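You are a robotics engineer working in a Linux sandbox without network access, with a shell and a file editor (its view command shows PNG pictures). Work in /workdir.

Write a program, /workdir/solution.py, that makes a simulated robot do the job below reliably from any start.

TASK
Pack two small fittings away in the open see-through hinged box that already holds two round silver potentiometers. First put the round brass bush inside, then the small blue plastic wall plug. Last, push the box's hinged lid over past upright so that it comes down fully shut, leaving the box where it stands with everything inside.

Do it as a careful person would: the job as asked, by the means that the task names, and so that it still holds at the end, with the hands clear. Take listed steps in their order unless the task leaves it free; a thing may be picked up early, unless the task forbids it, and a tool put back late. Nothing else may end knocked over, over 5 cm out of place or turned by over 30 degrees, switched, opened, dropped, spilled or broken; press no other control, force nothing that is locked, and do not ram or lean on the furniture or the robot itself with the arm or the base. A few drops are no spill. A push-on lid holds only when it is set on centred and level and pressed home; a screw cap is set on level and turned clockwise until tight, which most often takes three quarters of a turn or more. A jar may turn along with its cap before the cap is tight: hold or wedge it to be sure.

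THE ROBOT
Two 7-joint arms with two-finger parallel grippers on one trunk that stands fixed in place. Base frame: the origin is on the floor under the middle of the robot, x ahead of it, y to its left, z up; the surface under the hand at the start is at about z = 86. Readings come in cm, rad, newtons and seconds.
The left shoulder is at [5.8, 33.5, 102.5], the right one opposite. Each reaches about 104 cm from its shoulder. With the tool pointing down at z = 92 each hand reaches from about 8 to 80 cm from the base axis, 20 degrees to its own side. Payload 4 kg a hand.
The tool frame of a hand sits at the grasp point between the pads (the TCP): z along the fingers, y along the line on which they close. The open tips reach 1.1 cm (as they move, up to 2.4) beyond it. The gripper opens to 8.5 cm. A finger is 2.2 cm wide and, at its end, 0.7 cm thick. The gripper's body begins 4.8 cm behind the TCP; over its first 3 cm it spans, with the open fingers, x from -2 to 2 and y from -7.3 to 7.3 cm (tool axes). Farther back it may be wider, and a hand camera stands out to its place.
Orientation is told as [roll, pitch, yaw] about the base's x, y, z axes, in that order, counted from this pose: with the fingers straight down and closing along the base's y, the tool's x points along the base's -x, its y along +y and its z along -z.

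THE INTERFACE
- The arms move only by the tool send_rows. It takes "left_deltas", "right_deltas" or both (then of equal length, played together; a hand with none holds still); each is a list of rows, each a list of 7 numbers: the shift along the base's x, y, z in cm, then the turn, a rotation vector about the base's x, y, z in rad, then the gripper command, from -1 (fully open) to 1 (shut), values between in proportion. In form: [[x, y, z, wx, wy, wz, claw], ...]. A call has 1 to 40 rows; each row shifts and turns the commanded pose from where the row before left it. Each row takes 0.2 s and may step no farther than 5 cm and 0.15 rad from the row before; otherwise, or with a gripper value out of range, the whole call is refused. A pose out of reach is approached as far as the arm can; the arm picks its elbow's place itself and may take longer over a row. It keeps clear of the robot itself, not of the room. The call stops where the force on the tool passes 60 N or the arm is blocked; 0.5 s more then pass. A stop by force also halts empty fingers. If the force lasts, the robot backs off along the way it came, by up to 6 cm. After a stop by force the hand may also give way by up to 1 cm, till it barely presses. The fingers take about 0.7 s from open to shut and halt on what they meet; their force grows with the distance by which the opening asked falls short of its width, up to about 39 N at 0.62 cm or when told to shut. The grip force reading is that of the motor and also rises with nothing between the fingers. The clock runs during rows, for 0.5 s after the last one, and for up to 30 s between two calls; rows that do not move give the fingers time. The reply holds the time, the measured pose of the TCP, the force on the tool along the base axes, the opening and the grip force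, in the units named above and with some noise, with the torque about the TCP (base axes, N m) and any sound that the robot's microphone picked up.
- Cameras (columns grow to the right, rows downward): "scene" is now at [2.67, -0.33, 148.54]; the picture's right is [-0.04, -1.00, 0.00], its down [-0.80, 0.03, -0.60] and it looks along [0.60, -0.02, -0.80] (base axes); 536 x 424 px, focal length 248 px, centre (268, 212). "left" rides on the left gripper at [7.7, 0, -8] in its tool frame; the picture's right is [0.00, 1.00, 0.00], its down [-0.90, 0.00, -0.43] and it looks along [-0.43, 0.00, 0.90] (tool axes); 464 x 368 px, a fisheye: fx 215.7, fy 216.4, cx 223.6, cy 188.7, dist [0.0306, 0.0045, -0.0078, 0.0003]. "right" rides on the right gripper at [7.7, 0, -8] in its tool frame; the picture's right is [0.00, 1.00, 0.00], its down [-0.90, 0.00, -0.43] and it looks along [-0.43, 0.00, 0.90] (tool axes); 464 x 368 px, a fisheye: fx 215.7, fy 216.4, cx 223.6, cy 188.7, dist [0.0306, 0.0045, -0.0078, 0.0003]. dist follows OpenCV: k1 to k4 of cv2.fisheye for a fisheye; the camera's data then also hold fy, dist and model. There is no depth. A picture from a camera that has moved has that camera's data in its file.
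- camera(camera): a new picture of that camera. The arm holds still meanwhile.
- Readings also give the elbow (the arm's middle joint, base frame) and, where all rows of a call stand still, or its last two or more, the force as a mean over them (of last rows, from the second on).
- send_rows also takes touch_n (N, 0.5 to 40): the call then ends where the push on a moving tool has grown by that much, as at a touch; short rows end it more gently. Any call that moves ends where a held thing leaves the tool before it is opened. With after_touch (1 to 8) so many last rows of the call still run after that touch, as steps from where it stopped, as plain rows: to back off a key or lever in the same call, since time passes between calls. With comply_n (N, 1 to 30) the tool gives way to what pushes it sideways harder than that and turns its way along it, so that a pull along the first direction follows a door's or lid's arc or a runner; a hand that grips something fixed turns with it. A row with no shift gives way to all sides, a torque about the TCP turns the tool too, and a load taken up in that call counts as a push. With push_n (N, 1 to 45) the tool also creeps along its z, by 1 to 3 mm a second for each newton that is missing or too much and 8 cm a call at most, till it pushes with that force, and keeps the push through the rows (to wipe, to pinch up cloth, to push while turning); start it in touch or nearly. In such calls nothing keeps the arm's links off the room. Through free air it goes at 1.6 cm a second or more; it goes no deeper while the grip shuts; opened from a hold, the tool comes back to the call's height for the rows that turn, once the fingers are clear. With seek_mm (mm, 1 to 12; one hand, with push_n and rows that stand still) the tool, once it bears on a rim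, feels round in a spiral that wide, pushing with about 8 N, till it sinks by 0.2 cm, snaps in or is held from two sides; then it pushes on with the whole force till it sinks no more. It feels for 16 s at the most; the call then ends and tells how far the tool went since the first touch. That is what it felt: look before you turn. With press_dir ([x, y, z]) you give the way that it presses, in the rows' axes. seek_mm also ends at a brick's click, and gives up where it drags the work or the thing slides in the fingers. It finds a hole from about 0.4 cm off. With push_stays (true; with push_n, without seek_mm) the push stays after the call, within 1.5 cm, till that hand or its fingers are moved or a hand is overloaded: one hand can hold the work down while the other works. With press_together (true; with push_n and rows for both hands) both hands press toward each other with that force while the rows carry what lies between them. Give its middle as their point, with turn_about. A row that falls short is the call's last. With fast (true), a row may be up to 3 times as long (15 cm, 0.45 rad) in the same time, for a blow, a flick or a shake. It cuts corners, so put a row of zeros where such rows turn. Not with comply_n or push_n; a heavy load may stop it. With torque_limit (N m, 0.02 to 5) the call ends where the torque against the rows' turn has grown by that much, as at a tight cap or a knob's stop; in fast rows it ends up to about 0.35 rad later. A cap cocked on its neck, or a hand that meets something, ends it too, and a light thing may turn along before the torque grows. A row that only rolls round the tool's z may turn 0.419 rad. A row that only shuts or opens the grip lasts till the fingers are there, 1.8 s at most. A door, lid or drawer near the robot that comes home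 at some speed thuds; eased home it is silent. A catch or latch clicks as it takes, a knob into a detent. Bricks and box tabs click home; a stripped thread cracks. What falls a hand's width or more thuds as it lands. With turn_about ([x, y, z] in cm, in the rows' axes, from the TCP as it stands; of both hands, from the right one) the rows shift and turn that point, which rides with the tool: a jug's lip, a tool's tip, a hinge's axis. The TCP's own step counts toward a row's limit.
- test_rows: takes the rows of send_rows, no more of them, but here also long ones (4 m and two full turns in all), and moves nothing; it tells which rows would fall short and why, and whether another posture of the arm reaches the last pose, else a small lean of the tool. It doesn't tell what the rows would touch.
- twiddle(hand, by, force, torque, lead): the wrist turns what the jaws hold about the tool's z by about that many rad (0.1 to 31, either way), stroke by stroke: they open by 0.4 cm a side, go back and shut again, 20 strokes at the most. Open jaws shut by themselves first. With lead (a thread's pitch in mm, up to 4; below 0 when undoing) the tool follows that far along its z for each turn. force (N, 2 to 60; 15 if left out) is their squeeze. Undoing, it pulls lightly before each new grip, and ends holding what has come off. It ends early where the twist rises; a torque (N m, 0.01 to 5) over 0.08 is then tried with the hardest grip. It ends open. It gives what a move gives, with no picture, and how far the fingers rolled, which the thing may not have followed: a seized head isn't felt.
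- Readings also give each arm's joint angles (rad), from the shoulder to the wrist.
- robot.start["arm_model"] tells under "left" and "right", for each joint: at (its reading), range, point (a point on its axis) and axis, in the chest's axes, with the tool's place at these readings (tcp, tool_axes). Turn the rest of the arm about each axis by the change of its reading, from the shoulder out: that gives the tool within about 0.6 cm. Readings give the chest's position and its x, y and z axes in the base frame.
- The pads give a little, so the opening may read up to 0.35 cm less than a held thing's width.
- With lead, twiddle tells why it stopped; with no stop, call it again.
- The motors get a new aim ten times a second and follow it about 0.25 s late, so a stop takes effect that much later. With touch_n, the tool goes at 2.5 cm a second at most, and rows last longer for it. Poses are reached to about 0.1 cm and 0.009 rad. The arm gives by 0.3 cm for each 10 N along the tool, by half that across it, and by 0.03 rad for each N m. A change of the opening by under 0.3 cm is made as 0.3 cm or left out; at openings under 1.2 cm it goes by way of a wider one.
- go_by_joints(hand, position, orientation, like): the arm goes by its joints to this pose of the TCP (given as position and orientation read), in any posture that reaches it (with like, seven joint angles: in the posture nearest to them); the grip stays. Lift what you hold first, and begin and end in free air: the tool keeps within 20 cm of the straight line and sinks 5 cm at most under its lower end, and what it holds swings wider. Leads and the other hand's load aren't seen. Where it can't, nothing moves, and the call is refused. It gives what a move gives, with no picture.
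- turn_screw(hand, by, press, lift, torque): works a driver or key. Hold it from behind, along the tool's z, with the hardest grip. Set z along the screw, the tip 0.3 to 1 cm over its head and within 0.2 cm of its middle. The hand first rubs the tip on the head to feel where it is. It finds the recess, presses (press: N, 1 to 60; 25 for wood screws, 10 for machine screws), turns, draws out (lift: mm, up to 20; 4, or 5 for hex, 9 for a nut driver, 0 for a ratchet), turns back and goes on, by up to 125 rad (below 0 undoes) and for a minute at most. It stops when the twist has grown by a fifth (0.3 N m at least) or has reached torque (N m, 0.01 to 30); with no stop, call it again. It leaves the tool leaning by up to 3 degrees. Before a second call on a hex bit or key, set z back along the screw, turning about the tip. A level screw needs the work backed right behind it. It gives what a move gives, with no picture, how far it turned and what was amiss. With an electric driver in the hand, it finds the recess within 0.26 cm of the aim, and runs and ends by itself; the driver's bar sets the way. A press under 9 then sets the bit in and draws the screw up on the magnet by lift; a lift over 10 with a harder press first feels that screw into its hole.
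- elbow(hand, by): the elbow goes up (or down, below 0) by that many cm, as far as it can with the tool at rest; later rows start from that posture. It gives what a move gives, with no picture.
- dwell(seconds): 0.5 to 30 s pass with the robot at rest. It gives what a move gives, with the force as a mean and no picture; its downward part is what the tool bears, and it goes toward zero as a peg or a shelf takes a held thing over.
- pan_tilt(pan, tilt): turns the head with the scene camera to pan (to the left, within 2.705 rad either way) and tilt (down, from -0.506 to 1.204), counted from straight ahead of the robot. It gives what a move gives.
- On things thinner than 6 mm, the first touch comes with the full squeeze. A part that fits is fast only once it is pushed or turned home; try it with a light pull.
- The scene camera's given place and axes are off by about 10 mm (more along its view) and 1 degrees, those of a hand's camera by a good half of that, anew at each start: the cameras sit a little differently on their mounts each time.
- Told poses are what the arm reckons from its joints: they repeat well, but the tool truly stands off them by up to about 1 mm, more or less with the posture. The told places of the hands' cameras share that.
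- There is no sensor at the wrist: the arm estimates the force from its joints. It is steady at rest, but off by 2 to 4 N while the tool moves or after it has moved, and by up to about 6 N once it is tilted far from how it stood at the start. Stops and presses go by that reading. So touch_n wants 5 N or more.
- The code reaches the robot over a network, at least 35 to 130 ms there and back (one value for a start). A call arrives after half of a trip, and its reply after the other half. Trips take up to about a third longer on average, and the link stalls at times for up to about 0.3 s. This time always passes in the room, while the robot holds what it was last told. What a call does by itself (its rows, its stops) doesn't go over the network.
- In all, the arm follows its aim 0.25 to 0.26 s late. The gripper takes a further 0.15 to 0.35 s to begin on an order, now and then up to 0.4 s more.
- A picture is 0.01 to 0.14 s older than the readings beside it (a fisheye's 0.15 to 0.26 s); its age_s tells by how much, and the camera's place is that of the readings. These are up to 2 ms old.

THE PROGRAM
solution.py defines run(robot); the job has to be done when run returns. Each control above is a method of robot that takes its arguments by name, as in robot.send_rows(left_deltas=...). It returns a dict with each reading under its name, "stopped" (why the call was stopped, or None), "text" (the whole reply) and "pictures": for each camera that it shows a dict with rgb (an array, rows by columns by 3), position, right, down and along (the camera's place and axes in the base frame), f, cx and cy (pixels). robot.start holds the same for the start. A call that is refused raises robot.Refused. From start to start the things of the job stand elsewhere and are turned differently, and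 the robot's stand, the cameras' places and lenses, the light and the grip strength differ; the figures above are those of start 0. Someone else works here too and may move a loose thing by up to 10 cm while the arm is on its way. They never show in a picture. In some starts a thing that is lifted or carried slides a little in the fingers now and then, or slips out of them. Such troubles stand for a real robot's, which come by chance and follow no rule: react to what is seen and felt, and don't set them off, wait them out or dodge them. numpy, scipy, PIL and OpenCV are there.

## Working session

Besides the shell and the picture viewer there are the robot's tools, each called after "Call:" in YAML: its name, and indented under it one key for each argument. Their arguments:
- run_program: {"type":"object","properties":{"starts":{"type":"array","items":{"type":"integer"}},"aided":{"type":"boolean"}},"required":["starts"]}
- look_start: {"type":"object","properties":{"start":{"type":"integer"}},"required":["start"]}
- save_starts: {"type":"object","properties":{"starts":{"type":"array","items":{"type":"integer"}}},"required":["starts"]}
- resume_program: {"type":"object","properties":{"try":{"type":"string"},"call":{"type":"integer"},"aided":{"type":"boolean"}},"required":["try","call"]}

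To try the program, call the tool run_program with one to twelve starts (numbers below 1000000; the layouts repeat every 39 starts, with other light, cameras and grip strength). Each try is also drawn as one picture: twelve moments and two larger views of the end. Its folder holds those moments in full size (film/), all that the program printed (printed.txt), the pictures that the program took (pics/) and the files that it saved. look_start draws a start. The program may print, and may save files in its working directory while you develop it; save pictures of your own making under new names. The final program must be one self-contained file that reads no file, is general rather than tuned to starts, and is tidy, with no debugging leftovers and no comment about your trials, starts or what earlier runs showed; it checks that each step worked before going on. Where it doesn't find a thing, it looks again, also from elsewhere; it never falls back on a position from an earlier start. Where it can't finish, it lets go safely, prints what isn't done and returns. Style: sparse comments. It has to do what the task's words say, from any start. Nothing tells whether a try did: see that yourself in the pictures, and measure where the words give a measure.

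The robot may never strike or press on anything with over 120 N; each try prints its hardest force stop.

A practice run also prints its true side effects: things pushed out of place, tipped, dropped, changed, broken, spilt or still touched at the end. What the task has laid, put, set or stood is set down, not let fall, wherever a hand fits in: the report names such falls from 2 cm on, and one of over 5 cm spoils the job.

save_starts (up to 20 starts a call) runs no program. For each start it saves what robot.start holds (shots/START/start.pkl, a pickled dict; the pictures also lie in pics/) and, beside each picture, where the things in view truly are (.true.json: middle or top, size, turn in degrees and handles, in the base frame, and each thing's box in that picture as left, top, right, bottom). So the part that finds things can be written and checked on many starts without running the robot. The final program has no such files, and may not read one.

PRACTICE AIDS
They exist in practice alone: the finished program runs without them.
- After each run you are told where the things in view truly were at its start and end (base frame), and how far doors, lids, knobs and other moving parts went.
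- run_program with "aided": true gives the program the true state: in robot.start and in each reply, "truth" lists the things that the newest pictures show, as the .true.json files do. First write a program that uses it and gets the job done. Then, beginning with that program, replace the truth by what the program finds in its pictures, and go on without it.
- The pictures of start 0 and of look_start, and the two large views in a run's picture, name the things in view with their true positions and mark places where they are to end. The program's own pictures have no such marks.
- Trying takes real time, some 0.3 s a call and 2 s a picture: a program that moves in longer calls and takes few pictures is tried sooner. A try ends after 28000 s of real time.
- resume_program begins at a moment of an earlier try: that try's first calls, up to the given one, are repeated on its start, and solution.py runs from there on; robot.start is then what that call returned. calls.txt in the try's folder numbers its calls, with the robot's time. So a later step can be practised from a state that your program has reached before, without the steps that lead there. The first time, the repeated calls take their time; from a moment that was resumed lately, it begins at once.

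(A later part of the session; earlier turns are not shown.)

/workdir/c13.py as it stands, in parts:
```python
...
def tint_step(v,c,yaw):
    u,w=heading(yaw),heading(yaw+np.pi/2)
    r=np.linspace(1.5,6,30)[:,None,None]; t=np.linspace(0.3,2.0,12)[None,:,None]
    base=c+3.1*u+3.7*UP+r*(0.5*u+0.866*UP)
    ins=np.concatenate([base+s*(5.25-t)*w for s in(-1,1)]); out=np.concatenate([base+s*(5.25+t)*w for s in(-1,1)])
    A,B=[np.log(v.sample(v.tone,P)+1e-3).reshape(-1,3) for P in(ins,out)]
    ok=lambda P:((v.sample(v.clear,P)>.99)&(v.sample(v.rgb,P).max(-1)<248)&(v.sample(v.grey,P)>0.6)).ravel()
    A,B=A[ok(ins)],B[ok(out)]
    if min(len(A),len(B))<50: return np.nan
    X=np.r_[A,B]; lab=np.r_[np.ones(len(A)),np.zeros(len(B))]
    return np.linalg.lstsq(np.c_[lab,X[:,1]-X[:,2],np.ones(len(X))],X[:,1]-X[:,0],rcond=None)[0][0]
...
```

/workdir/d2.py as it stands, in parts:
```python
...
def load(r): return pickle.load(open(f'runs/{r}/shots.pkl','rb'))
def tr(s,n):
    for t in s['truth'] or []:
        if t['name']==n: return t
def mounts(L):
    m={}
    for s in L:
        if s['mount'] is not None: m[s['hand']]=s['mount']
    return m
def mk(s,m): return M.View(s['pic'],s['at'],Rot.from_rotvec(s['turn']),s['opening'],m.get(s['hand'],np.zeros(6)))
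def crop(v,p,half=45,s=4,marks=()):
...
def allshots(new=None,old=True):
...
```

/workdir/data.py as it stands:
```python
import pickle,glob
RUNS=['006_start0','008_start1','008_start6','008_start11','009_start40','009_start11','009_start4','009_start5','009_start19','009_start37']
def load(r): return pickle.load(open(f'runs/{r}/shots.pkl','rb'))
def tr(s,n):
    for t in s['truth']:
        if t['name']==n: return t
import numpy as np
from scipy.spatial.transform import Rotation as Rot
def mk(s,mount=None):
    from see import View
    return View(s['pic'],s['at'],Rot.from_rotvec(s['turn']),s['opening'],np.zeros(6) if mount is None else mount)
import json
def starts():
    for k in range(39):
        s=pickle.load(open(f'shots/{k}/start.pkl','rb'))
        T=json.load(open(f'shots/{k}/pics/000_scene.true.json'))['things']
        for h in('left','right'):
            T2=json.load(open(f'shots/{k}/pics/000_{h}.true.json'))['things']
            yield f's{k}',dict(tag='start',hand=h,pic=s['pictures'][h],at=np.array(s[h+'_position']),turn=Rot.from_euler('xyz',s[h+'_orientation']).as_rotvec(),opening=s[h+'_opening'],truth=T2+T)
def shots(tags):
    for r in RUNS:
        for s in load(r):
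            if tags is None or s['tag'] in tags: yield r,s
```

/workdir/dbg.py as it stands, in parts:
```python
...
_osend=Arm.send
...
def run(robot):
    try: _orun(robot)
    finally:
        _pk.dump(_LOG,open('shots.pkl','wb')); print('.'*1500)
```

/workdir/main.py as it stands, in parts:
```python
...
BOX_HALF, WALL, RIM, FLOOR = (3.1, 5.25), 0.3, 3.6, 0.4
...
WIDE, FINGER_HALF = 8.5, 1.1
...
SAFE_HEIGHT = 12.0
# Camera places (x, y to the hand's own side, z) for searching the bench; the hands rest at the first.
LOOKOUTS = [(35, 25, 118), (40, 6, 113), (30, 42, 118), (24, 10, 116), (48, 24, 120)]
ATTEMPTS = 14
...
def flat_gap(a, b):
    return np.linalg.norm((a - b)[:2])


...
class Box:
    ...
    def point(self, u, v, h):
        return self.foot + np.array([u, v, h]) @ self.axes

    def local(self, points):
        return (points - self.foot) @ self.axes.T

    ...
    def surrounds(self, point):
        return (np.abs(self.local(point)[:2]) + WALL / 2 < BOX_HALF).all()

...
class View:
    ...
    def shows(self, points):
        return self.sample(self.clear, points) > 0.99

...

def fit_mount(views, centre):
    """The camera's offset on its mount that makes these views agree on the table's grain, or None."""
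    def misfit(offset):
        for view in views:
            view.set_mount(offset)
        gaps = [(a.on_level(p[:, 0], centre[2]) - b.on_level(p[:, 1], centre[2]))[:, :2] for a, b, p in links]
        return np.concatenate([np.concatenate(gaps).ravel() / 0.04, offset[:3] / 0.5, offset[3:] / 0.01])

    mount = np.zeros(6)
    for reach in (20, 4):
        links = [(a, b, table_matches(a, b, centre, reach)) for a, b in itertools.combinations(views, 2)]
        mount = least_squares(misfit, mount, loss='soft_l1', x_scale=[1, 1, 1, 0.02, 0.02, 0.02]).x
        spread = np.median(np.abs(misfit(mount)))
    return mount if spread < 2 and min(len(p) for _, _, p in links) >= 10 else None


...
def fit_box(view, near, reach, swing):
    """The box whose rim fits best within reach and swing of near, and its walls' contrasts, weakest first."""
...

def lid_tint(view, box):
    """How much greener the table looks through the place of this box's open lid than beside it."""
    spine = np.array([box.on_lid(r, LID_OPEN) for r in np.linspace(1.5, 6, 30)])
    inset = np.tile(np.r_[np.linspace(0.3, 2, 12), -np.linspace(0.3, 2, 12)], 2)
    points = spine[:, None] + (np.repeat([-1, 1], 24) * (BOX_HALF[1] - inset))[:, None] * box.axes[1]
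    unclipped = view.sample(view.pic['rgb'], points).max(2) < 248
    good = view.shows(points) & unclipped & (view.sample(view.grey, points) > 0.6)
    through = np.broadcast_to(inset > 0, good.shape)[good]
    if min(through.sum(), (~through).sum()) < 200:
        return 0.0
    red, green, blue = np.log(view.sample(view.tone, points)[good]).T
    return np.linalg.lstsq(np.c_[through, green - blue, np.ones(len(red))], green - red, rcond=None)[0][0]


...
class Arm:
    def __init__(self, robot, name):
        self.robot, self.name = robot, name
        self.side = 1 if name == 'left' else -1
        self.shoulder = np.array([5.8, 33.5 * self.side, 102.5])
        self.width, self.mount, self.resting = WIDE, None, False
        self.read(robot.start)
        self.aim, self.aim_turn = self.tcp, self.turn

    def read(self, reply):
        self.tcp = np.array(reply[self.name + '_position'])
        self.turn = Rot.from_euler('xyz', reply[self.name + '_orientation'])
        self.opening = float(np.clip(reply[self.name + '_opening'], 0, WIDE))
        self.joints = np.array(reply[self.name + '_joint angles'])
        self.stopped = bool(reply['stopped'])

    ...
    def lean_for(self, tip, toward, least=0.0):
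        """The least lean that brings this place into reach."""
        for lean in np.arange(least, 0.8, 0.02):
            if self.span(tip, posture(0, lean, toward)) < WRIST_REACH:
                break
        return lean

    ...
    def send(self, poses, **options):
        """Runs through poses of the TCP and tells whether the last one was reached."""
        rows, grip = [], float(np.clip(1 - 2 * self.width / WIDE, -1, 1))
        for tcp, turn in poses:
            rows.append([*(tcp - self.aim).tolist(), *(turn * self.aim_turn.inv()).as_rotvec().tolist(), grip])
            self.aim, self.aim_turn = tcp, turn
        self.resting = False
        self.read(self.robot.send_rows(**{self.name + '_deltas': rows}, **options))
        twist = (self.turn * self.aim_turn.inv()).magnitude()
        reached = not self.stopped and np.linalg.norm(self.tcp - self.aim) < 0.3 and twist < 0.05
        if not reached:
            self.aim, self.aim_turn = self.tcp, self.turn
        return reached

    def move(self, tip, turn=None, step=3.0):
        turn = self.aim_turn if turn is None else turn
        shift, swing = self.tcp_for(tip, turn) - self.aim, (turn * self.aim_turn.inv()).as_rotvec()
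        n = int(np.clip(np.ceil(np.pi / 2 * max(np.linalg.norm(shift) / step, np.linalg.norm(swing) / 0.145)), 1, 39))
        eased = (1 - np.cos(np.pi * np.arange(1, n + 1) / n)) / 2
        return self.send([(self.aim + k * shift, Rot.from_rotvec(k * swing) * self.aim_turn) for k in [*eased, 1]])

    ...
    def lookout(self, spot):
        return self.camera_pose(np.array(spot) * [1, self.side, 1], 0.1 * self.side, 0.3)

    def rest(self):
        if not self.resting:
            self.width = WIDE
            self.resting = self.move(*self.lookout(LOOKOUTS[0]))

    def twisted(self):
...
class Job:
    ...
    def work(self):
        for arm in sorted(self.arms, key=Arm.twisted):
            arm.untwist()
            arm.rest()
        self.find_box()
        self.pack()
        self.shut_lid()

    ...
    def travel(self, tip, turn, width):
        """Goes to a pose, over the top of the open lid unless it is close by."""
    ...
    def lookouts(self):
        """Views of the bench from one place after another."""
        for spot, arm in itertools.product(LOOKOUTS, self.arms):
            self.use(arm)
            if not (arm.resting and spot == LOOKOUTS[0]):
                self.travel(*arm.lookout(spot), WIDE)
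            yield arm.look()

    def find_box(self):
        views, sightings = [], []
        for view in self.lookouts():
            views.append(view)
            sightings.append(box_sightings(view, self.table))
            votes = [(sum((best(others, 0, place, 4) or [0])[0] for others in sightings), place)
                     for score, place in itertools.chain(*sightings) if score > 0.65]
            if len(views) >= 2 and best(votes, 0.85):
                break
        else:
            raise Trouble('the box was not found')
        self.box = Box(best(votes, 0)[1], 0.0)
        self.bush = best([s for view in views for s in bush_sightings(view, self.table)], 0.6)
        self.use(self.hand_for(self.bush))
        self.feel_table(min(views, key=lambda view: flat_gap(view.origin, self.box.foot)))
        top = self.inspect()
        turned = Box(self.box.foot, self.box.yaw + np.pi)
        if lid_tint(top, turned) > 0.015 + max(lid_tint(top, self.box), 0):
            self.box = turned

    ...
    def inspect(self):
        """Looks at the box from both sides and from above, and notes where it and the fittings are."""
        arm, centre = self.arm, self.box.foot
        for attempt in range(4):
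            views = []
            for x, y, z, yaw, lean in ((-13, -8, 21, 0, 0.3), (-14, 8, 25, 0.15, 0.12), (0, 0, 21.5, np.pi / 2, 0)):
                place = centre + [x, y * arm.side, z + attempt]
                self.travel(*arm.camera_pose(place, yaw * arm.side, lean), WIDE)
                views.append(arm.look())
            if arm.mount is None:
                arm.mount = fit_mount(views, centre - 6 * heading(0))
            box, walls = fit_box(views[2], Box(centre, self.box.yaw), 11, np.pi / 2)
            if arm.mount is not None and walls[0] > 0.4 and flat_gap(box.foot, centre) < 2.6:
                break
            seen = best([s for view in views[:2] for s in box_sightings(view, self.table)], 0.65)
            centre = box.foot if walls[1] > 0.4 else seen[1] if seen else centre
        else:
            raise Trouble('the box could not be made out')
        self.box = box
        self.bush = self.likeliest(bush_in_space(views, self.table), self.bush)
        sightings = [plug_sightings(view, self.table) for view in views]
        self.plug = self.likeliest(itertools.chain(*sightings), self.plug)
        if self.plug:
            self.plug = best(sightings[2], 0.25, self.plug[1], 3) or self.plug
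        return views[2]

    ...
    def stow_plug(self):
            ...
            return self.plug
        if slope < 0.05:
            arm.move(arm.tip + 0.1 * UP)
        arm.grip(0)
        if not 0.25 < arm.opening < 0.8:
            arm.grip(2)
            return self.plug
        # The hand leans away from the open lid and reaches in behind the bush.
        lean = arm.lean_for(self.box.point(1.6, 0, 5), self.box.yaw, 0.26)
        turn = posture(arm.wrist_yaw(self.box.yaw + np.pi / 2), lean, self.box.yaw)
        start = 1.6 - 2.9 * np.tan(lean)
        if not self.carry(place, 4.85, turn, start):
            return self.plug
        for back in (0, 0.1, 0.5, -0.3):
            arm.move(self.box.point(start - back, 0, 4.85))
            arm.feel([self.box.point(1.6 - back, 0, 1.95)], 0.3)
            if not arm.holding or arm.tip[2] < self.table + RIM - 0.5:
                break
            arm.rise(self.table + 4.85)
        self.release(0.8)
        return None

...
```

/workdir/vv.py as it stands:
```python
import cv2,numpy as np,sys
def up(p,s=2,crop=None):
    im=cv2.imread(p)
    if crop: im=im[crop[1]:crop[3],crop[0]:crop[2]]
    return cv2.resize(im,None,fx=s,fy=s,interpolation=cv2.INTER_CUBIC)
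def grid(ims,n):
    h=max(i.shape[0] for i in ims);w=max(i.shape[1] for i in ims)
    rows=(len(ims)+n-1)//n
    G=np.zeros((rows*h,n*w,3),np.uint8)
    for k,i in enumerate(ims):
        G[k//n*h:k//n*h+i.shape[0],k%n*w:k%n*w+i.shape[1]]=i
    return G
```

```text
n_space ((0.56 [60.78 12.91 86.78]) (0.25 [60.89 13.09 86.46]) (0.25 [60.89 13.09 86.47]) (0.25 [60.89 13.09 86.46]) (0.22 [60.83 13.04 86.88]) (0.22 [60.82 13.04 86.89]) (0.22 [60.83 13.04 86.88])) 
[18] inspect  left Box[62.05 13.03 85.98] 0.0 bush (0.56 [60.78 12.91 86.78]) plug (0.68 [63.48 13.12 85.98] 1.61)
   feel<push_lid<shut_lid left STOP goal [61.2  13.03 91.59] tcp [61.21 13.05 92.42] tip h 4.02 open 0.0 [-1.8, 0.1, 0.7] stopped in row 9 (left hand): the force on the tool changed by as much 135.9 ['heard: thud']
[18] push_lid 3.93 
[21] fit_box (Box[62.05 12.98 85.98] -0.7 [0.61 0.77 0.8  0.87]) 
[21] bush_in_space ((0.39 [61.   13.02 86.36]) (0.18 [60.9  13.05 86.41]) (0.18 [60.89 13.04 86.44]) (0.18 [60.9  13.05 86.41]) (0.20 [60.87 13.11 86.65]) (0.20 [60.87 13.1  86.65]) (0.20 [60.87 13.11 86.65])) 
[21] inspect  left Box[62.05 12.98 85.98] -0.7 bush (0.39 [61.   13.02 86.36]) plug (0.49 [63.49 13.12 85.98] 1.61)
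Done: both fittings are in the box and its lid is shut.
............................................................................................................................................................................................................................................................................................................................................................................................................................................................................................................................................................................................................................................................................................................................................................................................................................................................................................................................................................................................................................................................................................................................................................................................................................................................................................................................................................................................................................................................................................................................................................

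start 21: the program ran to its end; ended at 172 s after 86 calls; force stops 0; side effects: none; picture: runs/011_start21/film.png
truly, at the start (base frame, cm): brass guide bush middle [56.0, 8.0, 86.9], turned -90.0 degrees; clear parts box middle [57.0, -7.0, 87.8], turned -90.0 degrees; clear box lid middle [61.8, -7.0, 92.5], turned to 120.0 degrees (shut 0.0, open 120.0); volume potentiometer middle [57.0, -3.8, 87.3], turned -90.0 degrees; volume potentiometer middle [57.0, -10.1, 87.3], turned -74.0 degrees; tape hook middle [49.3, 35.2, 87.2], slid to -0.0 (shut 0.0, open 4.5); tester switch middle [68.9, 9.6, 88.0], turned to -12.0 degrees (shut -12.0, open 12.0)
truly, at the end (base frame, cm): brass guide bush middle [56.1, -7.0, 87.3], turned -96.0 degrees; clear parts box middle [57.2, -7.0, 87.8], turned -89.0 degrees; blue wall plug middle [58.7, -7.0, 86.6], turned -90.0 degrees; clear box lid middle [57.1, -7.0, 89.8], turned to -0.0 degrees (shut 0.0, open 120.0); tape hook middle [49.3, 35.2, 87.2], slid to -0.0 (shut 0.0, open 4.5); small tape measure middle [51.5, 38.4, 87.3], turned -90.0 degrees; potentiometer shaft middle [57.6, -10.0, 88.7], turned to 0.0 degrees (shut 0.0, open 300.0); volume potentiometer middle [57.3, -10.1, 87.3], turned -73.0 degrees; potentiometer shaft middle [57.5, -3.8, 88.7], turned to 0.0 degrees (shut 0.0, open 300.0); volume potentiometer middle [57.2, -3.8, 87.3], turned -89.0 degrees; vice jaw middle [37.1, 42.0, 81.2], slid to -0.0 (shut 0.0, open 10.0); mahogany chip middle [70.0, 24.0, 86.5], turned -75.0 degrees; router switch middle [73.6, -8.0, 98.9], turned to -12.0 degrees (shut -12.0, open 12.0); router battery middle [77.5, -8.0, 105.0], turned -90.0 degrees; tester switch middle [68.9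, 9.6, 88.0], turned to -12.0 degrees (shut -12.0, open 12.0); beige wood middle [76.0, -30.8, 89.1], slid to 0.0 (shut 0.0, open 1.2)
truly, parts that move: clear box lid turns from 0 (shut) to 120 (open) degrees: 120 at the start, -0 to 120 on the way, -0 at the end; tape hook slides from 0 (shut) to 45 (open) mm: -0 at the start, -0 to -0 on the way, -0 at the end; tester switch turns from -12 (shut) to 12 (open) degrees: -12 at the start, -12 to -12 on the way, -12 at the end; vice jaw slides from 0 (shut) to 100 (open) mm: -0 at the start, -0 to -0 on the way, -0 at the end; long clamp handle turns from -540 (shut) to 1440 (open) degrees: -100 at the start, -100 to -100 on the way, -100 at the end; vice handle turns from 0 (shut) to 4500 (open) degrees: -0 at the start, -0 to -0 on the way, -0 at the end; long clamp head slides from -40 (shut) to 39 (open) mm: 0 at the start, 0 to 0 on the way, 0 at the end; long clamp jaw slides from -3 (shut) to 8 (open) mm: -0.5 at the start, -0.5 to -0.5 on the way, -0.5 at the end
17] fit_box (Box[56.92 -7.13 85.96] 0.0 [-0.    0.41  0.61  0.73]) 
[17] carry True 
[17] stow_plug None 
[20] fit_box (Box[57.17 -7.13 85.96] 0.7 [0.72 0.74 0.76 0.85]) 
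[20] bush_in_space ((0.57 [56.13 -7.02 86.34]) (0.45 [56.   -7.   86.47]) (0.48 [56.   -7.07 86.61])) 
[20] inspect  right Box[57.17 -7.13 85.96] 0.7 bush (0.57 [56.13 -7.02 86.34]) plug (0.67 [58.66 -6.96 85.96] -1.57)
   feel<push_lid<shut_lid right STOP goal [56.32 -7.14 91.57] tcp [56.44 -7.15 92.42] tip h 4.02 open 0.0 [-0.7, -0.3, 3.3] stopped in row 9 (right hand): the force on the tool changed by as muc 155.2 ['heard: thud']
[20] push_lid 3.95 
[23] fit_box (Box[57.22 -7.18 85.96] 0.7 [0.72 0.77 0.77 0.85]) 
[23] bush_in_space ((0.33 [56.15 -7.   86.33]) (0.35 [56.05 -7.02 86.39]) (0.16 [ 71.12 -20.37  86.74]) (0.31 [56.04 -7.07 86.6 ])) 
[23] inspect  right Box[57.22 -7.18 85.96] 0.7 bush (0.35 [56.05 -7.02 86.39]) plug (0.47 [58.65 -6.94 85.96] -1.57)
Done: both fittings are in the box and its lid is shut.
............................................................................................................................................................................................................................................................................................................................................................................................................................................................................................................................................................................................................................................................................................................................................................................................................................................................................................................................................................................................................................................................................................................................................................................................................................................................................................................................................................................................................................................................................................................................................................
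```

```bash
cd /workdir && cat > ev.py <<'E'
import sys,glob,re
from d2 import *
for d in sorted(glob.glob(f'runs/{sys.argv[1]}_start*'),key=lambda x:int(x.split('start')[1])):
    out=[]
    for l in open(d+'/printed.txt'):
        if l.startswith('...'): continue
        if ' inspect ' in l: out.append('I'+l.split()[2][0])
        elif 'home_in' in l and l.startswith('['): out.append('H-' if 'None' in l else 'H')
        elif l.startswith('[') and ' carry ' in l: out.append('C' if 'True' in l else 'C-')
        elif l.startswith('[') and 'search' in l: out.append('SEARCH')
        elif l.startswith('[') and 'push_lid' in l: out.append('L'+l.split()[2])
        elif l.startswith('[') and 'fit_box' in l:
            w=[float(x) for x in re.findall(r'\[([-\d. ]+)\]\)',l)[0].split()]; out.append('w%.2f/%.1f'%(w[0],sum(w[1:])) if w[0]<0.55 and (w[0]>0.3 or sum(w[1:])<1.6) else '')
        elif l.startswith('[') and 'fit_mount' in l: out.append('M-' if 'None' in l else '')
        elif l.startswith('[') and 'lid_tint' in l: out.append('t'+l.split()[2])
        elif l.startswith('   '):
            who=l.split()[0].split('<'); h=re.findall(r'tip h (\S+) open (\S+)',l)[0]
            if 'feel_table' in who or 'push_lid' in who and who[0]=='feel' and 3.9<float(h[0])<4.5: continue
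            out.append(f"{who[0]}:{who[1]}{'!SHORT' if 'SHORT' in l else ''}({h[0]},{float(h[1]):.1f})".replace('stow_',''))
        elif not l.startswith('['): out.append(l.strip()[:60] if not l.startswith('Done') else 'OK')
    print(d[5:],' '.join(x for x in out if x))
    try: L=load(d[5:])
    except FileNotFoundError: continue
    for n in('brass guide bush','blue wall plug','clear parts box'):
        last=None;path=[]
        for k,s in enumerate(L):
            t=tr(s,n)
            if t and not s['tag'].startswith('carry') and (last is None or np.linalg.norm(np.subtract(t['centre'],last))>0.5):
                last=t['centre']; path.append(f"{k}:{last}{'' if not t['tilt'] else 't%d'%t['tilt']}")
        if len(path)>(2 if 'box' not in n else 1) : print('     ',n[-4:],*path)
E
python ev.py 011
```

```text
011_start3 Il t0.00 t0.02 H grip:bush(1.26,2.5) C feel:bush(1.64,2.5) Ir H feel:plug(-0.04,1.5) grip:plug(0.09,0.5) C Il L3.95 Il OK
      bush 0:[56.0, 23.0, 86.9] 6:[47.1, 24.6, 86.9] 11:[56.1, 8.0, 87.3]
011_start8 Il t0.00 t0.03 H grip:bush(1.16,2.4) C feel:bush(1.57,2.4) move:travel!SHORT(14.90,8.5) Ir H feel:plug(-0.04,1.5) grip:plug(0.07,0.4) C Il L3.93 Il OK
011_start9 Il t0.01 t0.00 H grip:bush(1.31,2.5) C feel:bush(1.74,2.5) Ir H feel:plug(0.01,1.5) grip:plug(0.13,0.4) C Ir L4.01 Ir OK
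      bush 0:[66.0, 13.0, 86.9] 6:[75.3, 16.5, 86.9] 11:[66.0, -1.9, 87.3]
011_start12 Il t0.00 t0.02 H grip:bush(1.25,2.5) C feel:bush(1.68,2.5) Ir H feel:plug(-0.04,1.5) grip:plug(0.12,0.4) C Il L3.94 Il OK
011_start13 Il t0.00 t0.02 H grip:bush(1.26,2.4) C feel:bush(1.65,2.4) Ir H feel:plug(0.02,1.5) grip:plug(0.13,0.4) C w0.39/2.0 Il L3.99 Il OK
011_start14 Il t0.00 t0.03 H grip:bush(1.23,2.5) C feel:bush(1.62,2.5) Ir H feel:plug(-0.02,1.5) grip:plug(0.10,0.4) C Il L3.95 Il OK
011_start15 Il t-0.00 t0.03 H grip:bush(1.22,2.5) C feel:bush(1.63,2.5) Ir H feel:plug(-0.01,1.5) grip:plug(0.13,0.4) move:carry(4.86,0.0) C- Ir L3.95 Ir OK
011_start16 Il t0.01 t0.02 H- Il H grip:bush(1.23,2.5) C feel:bush(1.61,2.5) Ir H feel:plug(0.03,1.5) grip:plug(0.12,0.4) C Ir L3.99 Ir OK
      bush 0:[61.0, 13.0, 86.9] 6:[67.0, 10.4, 86.9] 14:[61.2, -2.1, 87.3]
011_start17 Il t0.00 t0.02 H grip:bush(1.24,2.5) C feel:bush(1.65,2.4) Ir H feel:plug(0.00,1.5) grip:plug(0.11,0.4) C Il L3.96 Il OK
011_start18 Il t0.01 t0.03 H grip:bush(1.23,2.5) C feel:bush(1.62,2.5) Ir H feel:plug(-0.06,1.5) grip:plug(0.07,0.4) C Ir L3.91 Ir OK
011_start20 Il t0.01 t0.02 H grip:bush(1.22,2.5) C feel:bush(1.59,2.5) Il H feel:plug(-0.04,1.5) grip:plug(0.09,0.4) C Il L3.93 Il OK
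011_start21 Il t0.01 t0.03 H grip:bush(1.21,2.5) C feel:bush(1.58,2.5) Ir H feel:plug(-0.02,1.5) grip:plug(0.09,0.4) C Ir L3.95 Ir OK
      bush 0:[56.0, 8.0, 86.9] 6:[63.6, 9.4, 86.9] 11:[56.1, -7.0, 87.3]
```

```bash
cd /workdir && grep SHORT runs/011_start8/printed.txt | cut -c1-300; cat > e6.py <<'E'
from d2 import *
A=[]
for r,k,tag,s,m in allshots(old=False):
    l=tr(s,'clear box lid'); b=tr(s,'clear parts box')
    if tag=='inspect2' and l and l['now']>100:
        v=mk(s,m); box,w=M.fit_box(v,M.Box(np.array([*b['centre'][:2],s['table']]),0),1,0.1)
        A.append((M.lid_tint(v,box),M.lid_tint(v,M.Box(box.foot,box.yaw+np.pi)),*(box.foot[:2]-b['centre'][:2]),w[0]))
A=np.array(A); np.set_printoptions(precision=3)
print(len(A)); print(np.percentile(A,[0,10,50,90,100],axis=0).T); print(np.sort(A[:,1]-np.maximum(A[:,0],0))[-5:])
L=load('011_start13');m=mounts(L);ims=[]
for k in(4,17,20): ims.append(crop(mk(L[k],m),[62,3,88],half=90,s=2))
L=load('011_start15');m=mounts(L)
for k in(17,18,19): ims.append(crop(mk(L[k],m),[52,3,88],half=90,s=2))
cv2.imwrite('v/a.png',grid(ims,3))
E
python e6.py
```

```text
   move<travel<inspect right SHORT goal [ 48.74  16.09 101.61] tcp [ 48.71  15.02 101.96] tip h 14.90 open 8.5 [1.9, -1.7, 1.2]  81.4 ['right hand out of reach, approached as far as the arm can: row 22 (row 22: the arm would meet the other arm; short by 0.6 cm and 0.0 rad)']
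47
[[ 0.     0.     0.024  0.033  0.037]
 [-0.005 -0.002  0.001  0.006  0.014]
 [-0.15  -0.1   -0.001  0.1    0.151]
 [-0.15  -0.1    0.     0.1    0.15 ]
 [ 0.     0.647  0.73   0.788  0.833]]
[0.    0.001 0.001 0.001 0.01 ]
```

View /workdir/v/a.png

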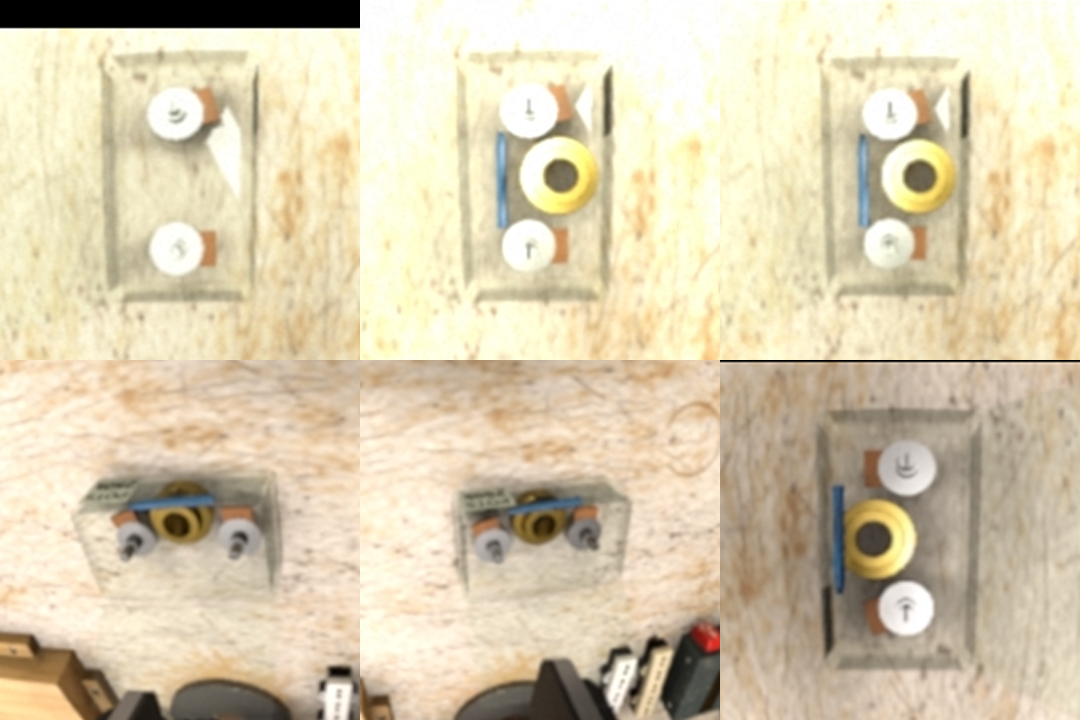

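```bash
cd /workdir && python - <<'E'
s=open('main.py').read()
def rep(a,b):
    global s
    assert s.count(a)==1,(s.count(a),a)
    s=s.replace(a,b)
rep("(np.abs(self.local(point)[:2]) + WALL / 2 < BOX_HALF).all()","(np.abs(self.local(point)[:2]) - 0.05 < BOX_HALF).all()")
rep('''    """How much greener the table looks through the place of this box's open lid than beside it."""''','''    """How much greener the table looks through the place of this box's open lid than beside it, if that shows."""''')
rep('''        return 0.0
    red, green''','''        return np.nan
    red, green''')
rep("if lid_tint(top, turned) > 0.015 + max(lid_tint(top, self.box), 0):","if lid_tint(top, turned) - lid_tint(top, self.box) > 0.018:")
rep("walls[0] > 0.4 and flat_gap(box.foot, centre) < 2.6:","walls[0] > 0.4 - 0.07 * attempt and flat_gap(box.foot, centre) < 2.6:")
rep('''# Camera places (x, y to the hand's own side, z) for searching the bench; the hands rest at the first.
''','''# Places of a hand's camera (x, y to the hand's own side, z): out of the way, and for searching the bench.
PARKED = (32, 38, 118)
''')
rep("self.width, self.mount, self.resting = WIDE, None, False","self.width, self.mount, self.parked = WIDE, None, False")
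rep("        self.resting = False\n","        self.parked = False\n")
rep('''    def rest(self):
        if not self.resting:
            self.width = WIDE
            self.resting = self.move(*self.lookout(LOOKOUTS[0]))
''','''    def park(self):
        if not self.parked:
            self.width = WIDE
            self.parked = self.move(*self.lookout(PARKED))
''')
s=s.replace("arm.rest()","arm.park()")
rep('''            if not (arm.resting and spot == LOOKOUTS[0]):
                self.travel(*arm.lookout(spot), WIDE)
''','''            self.travel(*arm.lookout(spot), WIDE)
''')
rep("lean = arm.lean_for(self.box.point(1.6, 0, 5), self.box.yaw, 0.26)","lean = arm.lean_for(self.box.point(1.5, 0, 5), self.box.yaw, 0.3)")
rep("start = 1.6 - 2.9 * np.tan(lean)","start = 1.5 - 2.85 * np.tan(lean)")
rep("for back in (0, 0.1, 0.5, -0.3):","for back in (0, 0, 0.4, -0.3):")
rep("self.box.point(1.6 - back, 0, 1.95)","self.box.point(1.5 - back, 0, 2)")
open('main.py','w').write(s)
E
awk 'length>120' main.py; python - <<'E'
import sys; sys.path.insert(0,'/workdir')
from d2 import *
for r,k,tag,s,m in allshots(old=False):
    l=tr(s,'clear box lid'); b=tr(s,'clear parts box')
    if tag=='inspect2' and l and l['now']>100:
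        v=mk(s,m); box,w=M.fit_box(v,M.Box(np.array([*b['centre'][:2],s['table']]),0),1,0.1)
        if w[0]<0.6: print(r,k,w,v.origin-b['centre'],box.foot-b['centre'])
E
grep -n "fit_box\|inspect" runs/011_start8/printed.txt | head -8 | cut -c1-150
```

```text
011_start13 17 [0.4  0.56 0.62 0.83] [ 0.    0.   19.62] [-0.   -0.1  -1.83]
011_start15 4 [-0.    0.79  0.86  0.89] [-0.97  2.74 20.5 ] [ 0.05  0.1  -1.82]
011_start8 4 [0.05 0.75 0.79 0.79] [-1.83  2.01 18.17] [-0.    0.1  -1.83]
5:[5] fit_box (Box[51.97  8.04 85.97] 0.0 [-0.    0.78  0.84  0.85]) 
6:[8] fit_box (Box[52.02  8.09 85.97] 0.0 [0.74 0.78 0.83 0.88]) 
8:[8] inspect  left Box[52.02  8.09 85.97] 0.0 bush (0.80 [51.02 23.16 85.83]) plug (0.76 [49.03 -8.15 85.97] 1.58)
13:[12] fit_box (Box[51.97  8.14 85.97] 0.0 [0.14 0.64 0.83 0.88]) 
17:   move<travel<inspect right SHORT goal [ 48.74  16.09 101.61] tcp [ 48.71  15.02 101.96] tip h 14.90 open 8.5 [1.9, -1.7, 1.2]  81.4 ['right hand 
19:[15] fit_box (Box[51.97  7.99 85.97] 0.0 [0.65 0.67 0.72 0.83]) 
21:[15] inspect  right Box[51.97  7.99 85.97] 0.0 bush (0.58 [50.96  8.01 86.28]) plug (0.66 [48.88 -8.4  85.97] -1.57)
25:[18] fit_box (Box[51.87  7.99 85.97] 0.0 [-0.    0.39  0.48  0.78]) 
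```

```bash
cd /workdir && sed -i "s/print('.'\*1500)/print('.'*2600)/" dbg.py && cat > drop.py <<'E'

# ======== development: forced drops
_DROPS={}
_ocarry=Job.carry
def _carry(self,place,height,turn,end):
    key='bush' if end==-0.6 else 'plug'
    if key in _DROPS:
        u=_DROPS.pop(key); arm=self.arm; omove=arm.move
        def mv(tip,turn=None,step=3.):
            if abs(self.box.local(tip)[0]-end)<1e-6:
                print('DROP',key,round(u,2))
                omove(self.box.point(u,0,height),turn,step); arm.width=arm.opening+.6; _osend(arm,[(arm.aim,arm.aim_turn)]); arm.width=0; _osend(arm,[(arm.aim,arm.aim_turn)]); del arm.move
            return omove(tip,turn,step)
        arm.move=mv
    return _ocarry(self,place,height,turn,end)
Job.carry=_carry
_orun2=run
def run(robot):
    g=np.random.default_rng(int(robot.start['pictures']['scene']['rgb'].sum()))
    _DROPS.update(bush=g.uniform(-4.3,-1.5),plug=g.uniform(-4.8,-2.9))
    _orun2(robot)
E
cat main.py dbg.py drop.py > solution.py; python -c "import solution"
```

```text
(no output)
```

Call:
run_program:
  starts: [22,23,24,25,26,27,28,29]
  aided: true

```text
start 22: the program ran to its end; ended at 311 s after 148 calls; force stops 0; side effects: none; picture: runs/012_start22/film.png
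truly, at the start (base frame, cm): brass guide bush middle [66.0, 18.0, 86.9], turned -90.0 degrees; clear parts box middle [67.0, 3.0, 87.8], turned -90.0 degrees; blue wall plug middle [64.0, -13.3, 86.2], turned -90.0 degrees; clear box lid middle [71.8, 3.0, 92.5], turned to 120.0 degrees (shut 0.0, open 120.0); volume potentiometer middle [67.0, 6.2, 87.3], turned -90.0 degrees; volume potentiometer middle [67.0, -0.1, 87.3], turned -74.0 degrees; tape hook middle [59.3, 45.2, 87.2], slid to -0.0 (shut 0.0, open 4.5)
truly, at the end (base frame, cm): brass guide bush middle [68.1, 2.8, 87.3], turned -84.0 degrees; clear parts box middle [67.1, 3.0, 87.8], turned -90.0 degrees; blue wall plug middle [64.1, 2.9, 89.9], turned -90.0 degrees; clear box lid middle [67.1, 3.0, 90.0], turned to 4.1 degrees (shut 0.0, open 120.0); small tape measure middle [61.5, 48.4, 87.3], turned -90.0 degrees; vice jaw middle [47.1, 52.0, 81.2], slid to -0.0 (shut 0.0, open 10.0); vice handle middle [47.0, 51.2, 76.7], turned to -0.0 degrees (shut 0.0, open 4500.0)
truly, parts that move: clear box lid turns from 0 (shut) to 120 (open) degrees: 120 at the start, 3.8 to 120 on the way, 4.1 at the end; tape hook slides from 0 (shut) to 45 (open) mm: -0 at the start, -0 to -0 on the way, -0 at the end; vice jaw slides from 0 (shut) to 100 (open) mm: -0 at the start, -0 to -0 on the way, -0 at the end; long clamp handle turns from -540 (shut) to 1440 (open) degrees: -100 at the start, -100 to -100 on the way, -100 at the end; long clamp head slides from -40 (shut) to 39 (open) mm: 0 at the start, 0 to 0 on the way, 0 at the end; vice handle turns from 0 (shut) to 4500 (open) degrees: -0 at the start, -0 to -0 on the way, -0 at the end; long clamp jaw slides from -3 (shut) to 8 (open) mm: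 -0.5 at the start, -0.5 to -0.5 on the way, -0.5 at the end; tester switch turns from -12 (shut) to 12 (open) degrees: -12 at the start, -12 to -12 on the way, -12 at the end
................................................................................................................................................................................................................................................................................................................................................................................................................................................................................................................................................................................................................................................................................................................................................................................................................................................................................................................................................................................................................................................................................................................................................................................................................................................................................................................................................................................................................................................................................................................................................................................................................................................................................................................................................................................................................................................................................................................................................................................................................................................................................................................................................................................................................................................................................................................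...................................................................................................................................................................................................................................................................................

start 23: the program ran to its end; ended at 896 s after 408 calls; force stops 0; side effects: none; picture: runs/012_start23/film.png
truly, at the start (base frame, cm): brass guide bush middle [51.0, 13.0, 86.9], turned -90.0 degrees; clear parts box middle [52.0, -2.0, 87.8], turned -90.0 degrees; blue wall plug middle [49.0, -18.3, 86.2], turned -90.0 degrees; clear box lid middle [56.8, -2.0, 92.5], turned to 120.0 degrees (shut 0.0, open 120.0); volume potentiometer middle [52.0, 1.2, 87.3], turned -90.0 degrees; tester switch middle [63.9, 14.6, 88.0], turned to -12.0 degrees (shut -12.0, open 12.0); volume potentiometer middle [52.0, -5.1, 87.3], turned -74.0 degrees; router switch middle [68.6, -3.0, 98.9], turned to -12.0 degrees (shut -12.0, open 12.0); tape hook middle [44.3, 40.2, 87.2], slid to -0.0 (shut 0.0, open 4.5); router battery middle [72.5, -3.0, 105.0], turned -90.0 degrees; coil tester middle [69.0, 19.0, 88.1], turned -90.0 degrees; mahogany chip middle [65.0, 29.0, 86.5], turned -75.0 degrees; cream spare pickup middle [69.5, 10.5, 87.0], turned 2.0 degrees; small tape measure middle [46.5, 43.4, 87.3], turned -90.0 degrees; white spare pickup middle [69.5, 6.5, 87.0], turned -3.0 degrees; router motor middle [72.5, -3.0, 96.1], slid to -0.0 (shut 0.0, open 2.2)
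truly, at the end (base frame, cm): brass guide bush middle [47.3, -1.7, 87.7], turned -89.0 degrees; clear parts box middle [52.0, -2.0, 87.8], turned -90.0 degrees; blue wall plug middle [49.0, -18.3, 86.2], turned -90.0 degrees; clear box lid middle [56.8, -2.0, 92.5], turned to 120.0 degrees (shut 0.0, open 120.0); tape hook middle [44.3, 40.2, 87.2], slid to -0.0 (shut 0.0, open 4.5); small tape measure middle [46.5, 43.4, 87.3], turned -90.0 degrees; long clamp handle middle [30.3, 67.7, 101.5], turned to -100.0 degrees (shut -540.0, open 1440.0); vice jaw middle [32.1, 47.0, 81.2], slid to -0.0 (shut 0.0, open 10.0); tapered maple offcut middle [60.6, 52.0, 86.3], turned -90.0 degrees; long clamp head middle [31.1, 67.0, 94.7], slid to 0.0 (shut -4.0, open 3.9); mahogany chip middle [65.0, 29.0, 86.5], turned -75.0 degrees; maple chip middle [62.5, -54.0, 86.5], turned -71.0 degrees; black marker pen middle [64.7, 53.1, 86.7], turned -91.0 degrees; vice handle middle [32.0, 46.2, 76.7], turned to -0.0 degrees (shut 0.0, open 4500.0); maple brace middle [69.2, -43.0, 86.9], turned -90.0 degrees; long clamp jaw middle [29.6, 68.1, 91.1], slid to -0.05 (shut -0.3, open 0.8)
truly, parts that move: clear box lid turns from 0 (shut) to 120 (open) degrees: 120 at the start, 120 to 120 on the way, 120 at the end; tester switch turns from -12 (shut) to 12 (open) degrees: -12 at the start, -12 to -12 on the way, -12 at the end; router switch turns from -12 (shut) to 12 (open) degrees: -12 at the start, -12 to -12 on the way, -12 at the end; tape hook slides from 0 (shut) to 45 (open) mm: -0 at the start, -0 to -0 on the way, -0 at the end; router motor slides from 0 (shut) to 22 (open) mm: -0 at the start, -0 to -0 on the way, -0 at the end; vice jaw slides from 0 (shut) to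 100 (open) mm: -0 at the start, -0 to -0 on the way, -0 at the end; long clamp head slides from -40 (shut) to 39 (open) mm: 0 at the start, 0 to 0 on the way, 0 at the end; vice handle turns from 0 (shut) to 4500 (open) degrees: -0 at the start, -0 to -0 on the way, -0 at the end
......................................................................................................................................................................................................................................................................................................................................................................................................................................................................................................................................................................................................................................................................................................................................................................................................................................................................................................................................................................................................................................................................................................................................................................................................................................................................................................................................................................................................................................................................................................................................................................................................................................................................................................................................................................................................................................................................................................................................................................................................................................................................................................................................................................................................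.............................................................................................................................................................................................................................................................................................................................................................................................

start 24: the program ran to its end; ended at 370 s after 171 calls; force stops 0; side effects: none; picture: runs/012_start24/film.png
truly, at the start (base frame, cm): brass guide bush middle [66.0, 18.0, 86.9], turned -90.0 degrees; clear parts box middle [67.0, 3.0, 87.8], turned -90.0 degrees; blue wall plug middle [64.0, -13.3, 86.2], turned -90.0 degrees; clear box lid middle [71.8, 3.0, 92.5], turned to 120.0 degrees (shut 0.0, open 120.0); tape hook middle [59.3, 45.2, 87.2], slid to -0.0 (shut 0.0, open 4.5); volume potentiometer middle [67.0, 6.2, 87.3], turned -90.0 degrees; small tape measure middle [61.5, 48.4, 87.3], turned -90.0 degrees; volume potentiometer middle [67.0, -0.1, 87.3], turned -74.0 degrees; vice jaw middle [47.1, 52.0, 81.2], slid to -0.0 (shut 0.0, open 10.0)
truly, at the end (base frame, cm): brass guide bush middle [68.2, 2.6, 87.3], turned -93.0 degrees; clear parts box middle [67.1, 3.0, 87.8], turned -90.0 degrees; blue wall plug middle [61.8, 6.6, 86.2], turned -56.0 degrees; clear box lid middle [71.8, 3.0, 92.5], turned to 120.0 degrees (shut 0.0, open 120.0); small tape measure middle [61.5, 48.4, 87.3], turned -90.0 degrees; vice jaw middle [47.1, 52.0, 81.2], slid to -0.0 (shut 0.0, open 10.0); long clamp handle middle [45.4, 72.7, 101.5], turned to -100.0 degrees (shut -540.0, open 1440.0); long clamp head middle [46.1, 72.0, 94.7], slid to 0.0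 (shut -4.0, open 3.9); vice handle middle [47.0, 51.2, 76.7], turned to -0.0 degrees (shut 0.0, open 4500.0); long clamp jaw middle [44.6, 73.0, 91.1], slid to -0.05 (shut -0.3, open 0.8)
truly, parts that move: clear box lid turns from 0 (shut) to 120 (open) degrees: 120 at the start, 120 to 120 on the way, 120 at the end; tape hook slides from 0 (shut) to 45 (open) mm: -0 at the start, -0 to -0 on the way, -0 at the end; vice jaw slides from 0 (shut) to 100 (open) mm: -0 at the start, -0 to -0 on the way, -0 at the end; long clamp handle turns from -540 (shut) to 1440 (open) degrees: -100 at the start, -100 to -100 on the way, -100 at the end; long clamp head slides from -40 (shut) to 39 (open) mm: 0 at the start, 0 to 0 on the way, 0 at the end; vice handle turns from 0 (shut) to 4500 (open) degrees: -0 at the start, -0 to -0 on the way, -0 at the end; long clamp jaw slides from -3 (shut) to 8 (open) mm: -0.5 at the start, -0.5 to -0.5 on the way, -0.5 at the end; tester switch turns from -12 (shut) to 12 (open) degrees: -12 at the start, -12 to -12 on the way, -12 at the end
.......................................................................................................................................................................................................................................................................................................................................................................................................................................................................................................................................................................................................................................................................................................................................................................................................................................................................................................................................................................................................................................................................................................................................................................................................................................................................................................................................................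............................................................................................................................................................................................................................................................................................................................................................................................................................................................................................................................................................................................................................................................................................................................................................................................................................................................................................................................................................................................................................................................................................................................................................................................................................................

start 25: the program ran to its end; ended at 304 s after 151 calls; force stops 0; side effects: none; picture: runs/012_start25/film.png
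truly, at the start (base frame, cm): brass guide bush middle [61.0, 28.0, 86.9], turned -90.0 degrees; clear parts box middle [62.0, 13.0, 87.8], turned -90.0 degrees; blue wall plug middle [59.0, -3.3, 86.2], turned -90.0 degrees; clear box lid middle [66.8, 13.0, 92.5], turned to 120.0 degrees (shut 0.0, open 120.0); volume potentiometer middle [62.0, 9.9, 87.3], turned -74.0 degrees; volume potentiometer middle [62.0, 16.2, 87.3], turned -90.0 degrees; router switch middle [78.6, 12.0, 98.9], turned to -12.0 degrees (shut -12.0, open 12.0); ash practice blank middle [81.0, -10.0, 87.9], turned -90.0 degrees; router battery middle [82.5, 12.0, 105.0], turned -90.0 degrees; tester switch middle [73.9, 29.6, 88.0], turned to -12.0 degrees (shut -12.0, open 12.0); tape hook middle [54.3, 55.2, 87.2], slid to -0.0 (shut 0.0, open 4.5)
truly, at the end (base frame, cm): brass guide bush middle [63.0, 12.7, 87.3], turned -99.0 degrees; clear parts box middle [62.3, 13.0, 87.8], turned -90.0 degrees; blue wall plug middle [63.5, 12.9, 88.4], turned -90.0 degrees; clear box lid middle [62.2, 13.0, 89.8], turned to -0.0 degrees (shut 0.0, open 120.0); small tape measure middle [56.5, 58.4, 87.3], turned -90.0 degrees; potentiometer shaft middle [62.5, 16.2, 88.7], turned to 0.0 degrees (shut 0.0, open 300.0); vice jaw middle [42.1, 62.0, 81.2], slid to -0.0 (shut 0.0, open 10.0); volume potentiometer middle [62.2, 16.2, 87.3], turned -90.0 degrees; maple chip middle [72.5, -39.0, 86.5], turned -71.0 degrees; tester switch middle [73.9, 29.6, 88.0], turned to -12.0 degrees (shut -12.0, open 12.0); walnut chip middle [73.5, -48.5, 86.5], turned -101.0 degrees; vice handle middle [42.0, 61.2, 76.7], turned to -0.0 degrees (shut 0.0, open 4500.0); mahogany chip middle [75.0, 44.0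, 86.5], turned -75.0 degrees; potentiometer shaft middle [62.7, 9.3, 88.7], turned to 0.0 degrees (shut 0.0, open 300.0); maple heel block middle [77.0, -42.0, 87.5], turned -90.0 degrees; volume potentiometer middle [62.4, 9.2, 87.3], turned -76.0 degrees
truly, parts that move: clear box lid turns from 0 (shut) to 120 (open) degrees: 120 at the start, -0 to 120 on the way, -0 at the end; router switch turns from -12 (shut) to 12 (open) degrees: -12 at the start, -12 to -12 on the way, -12 at the end; tester switch turns from -12 (shut) to 12 (open) degrees: -12 at the start, -12 to -12 on the way, -12 at the end; tape hook slides from 0 (shut) to 45 (open) mm: -0 at the start, -0 to -0 on the way, -0 at the end; vice jaw slides from 0 (shut) to 100 (open) mm: -0 at the start, -0 to -0 on the way, -0 at the end; vice handle turns from 0 (shut) to 4500 (open) degrees: -0 at the start, -0 to -0 on the way, -0 at the end; router motor slides from 0 (shut) to 22 (open) mm: -0 at the start, -0 to -0 on the way, -0 at the end; router bit turns from 0 (shut) to 360 (open) degrees: -0 at the start, -0 to -0 on the way, -0 at the end
.......................................................................................................................................................................................................................................................................................................................................................................................................................................................................................................................................................................................................................................................................................................................................................................................................................................................................................................................................................................................................................................................................................................................................................................................................................................................................................................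............................................................................................................................................................................................................................................................................................................................................................................................................................................................................................................................................................................................................................................................................................................................................................................................................................................................................................................................................................................................................................................................................................................................................................................................................................................................................................

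start 26: the program ran to its end; ended at 308 s after 149 calls; force stops 0; side effects: none; picture: runs/012_start26/film.png
truly, at the start (base frame, cm): brass guide bush middle [61.0, 18.0, 86.9], turned -90.0 degrees; clear parts box middle [62.0, 3.0, 87.8], turned -90.0 degrees; blue wall plug middle [59.0, -13.3, 86.2], turned -90.0 degrees; clear box lid middle [66.8, 3.0, 92.5], turned to 120.0 degrees (shut 0.0, open 120.0); volume potentiometer middle [62.0, -0.1, 87.3], turned -74.0 degrees; volume potentiometer middle [62.0, 6.2, 87.3], turned -90.0 degrees
truly, at the end (base frame, cm): brass guide bush middle [57.3, 3.4, 87.7], turned -88.0 degrees; clear parts box middle [62.0, 3.0, 87.8], turned -90.0 degrees; blue wall plug middle [59.0, -13.3, 86.2], turned -90.0 degrees; clear box lid middle [66.8, 3.0, 92.5], turned to 120.0 degrees (shut 0.0, open 120.0); small tape measure middle [56.5, 48.4, 87.3], turned -90.0 degrees; vice jaw middle [42.1, 52.0, 81.2], slid to -0.0 (shut 0.0, open 10.0); vice handle middle [42.0, 51.2, 76.7], turned to -0.0 degrees (shut 0.0, open 4500.0); maple chip middle [72.5, -49.0, 86.5], turned -71.0 degrees; mahogany chip middle [75.0, 34.0, 86.5], turned -75.0 degrees; tapered maple offcut middle [70.6, 57.0, 86.3], turned -90.0 degrees; tester switch middle [73.9, 19.6, 88.0], turned to -12.0 degrees (shut -12.0, open 12.0)
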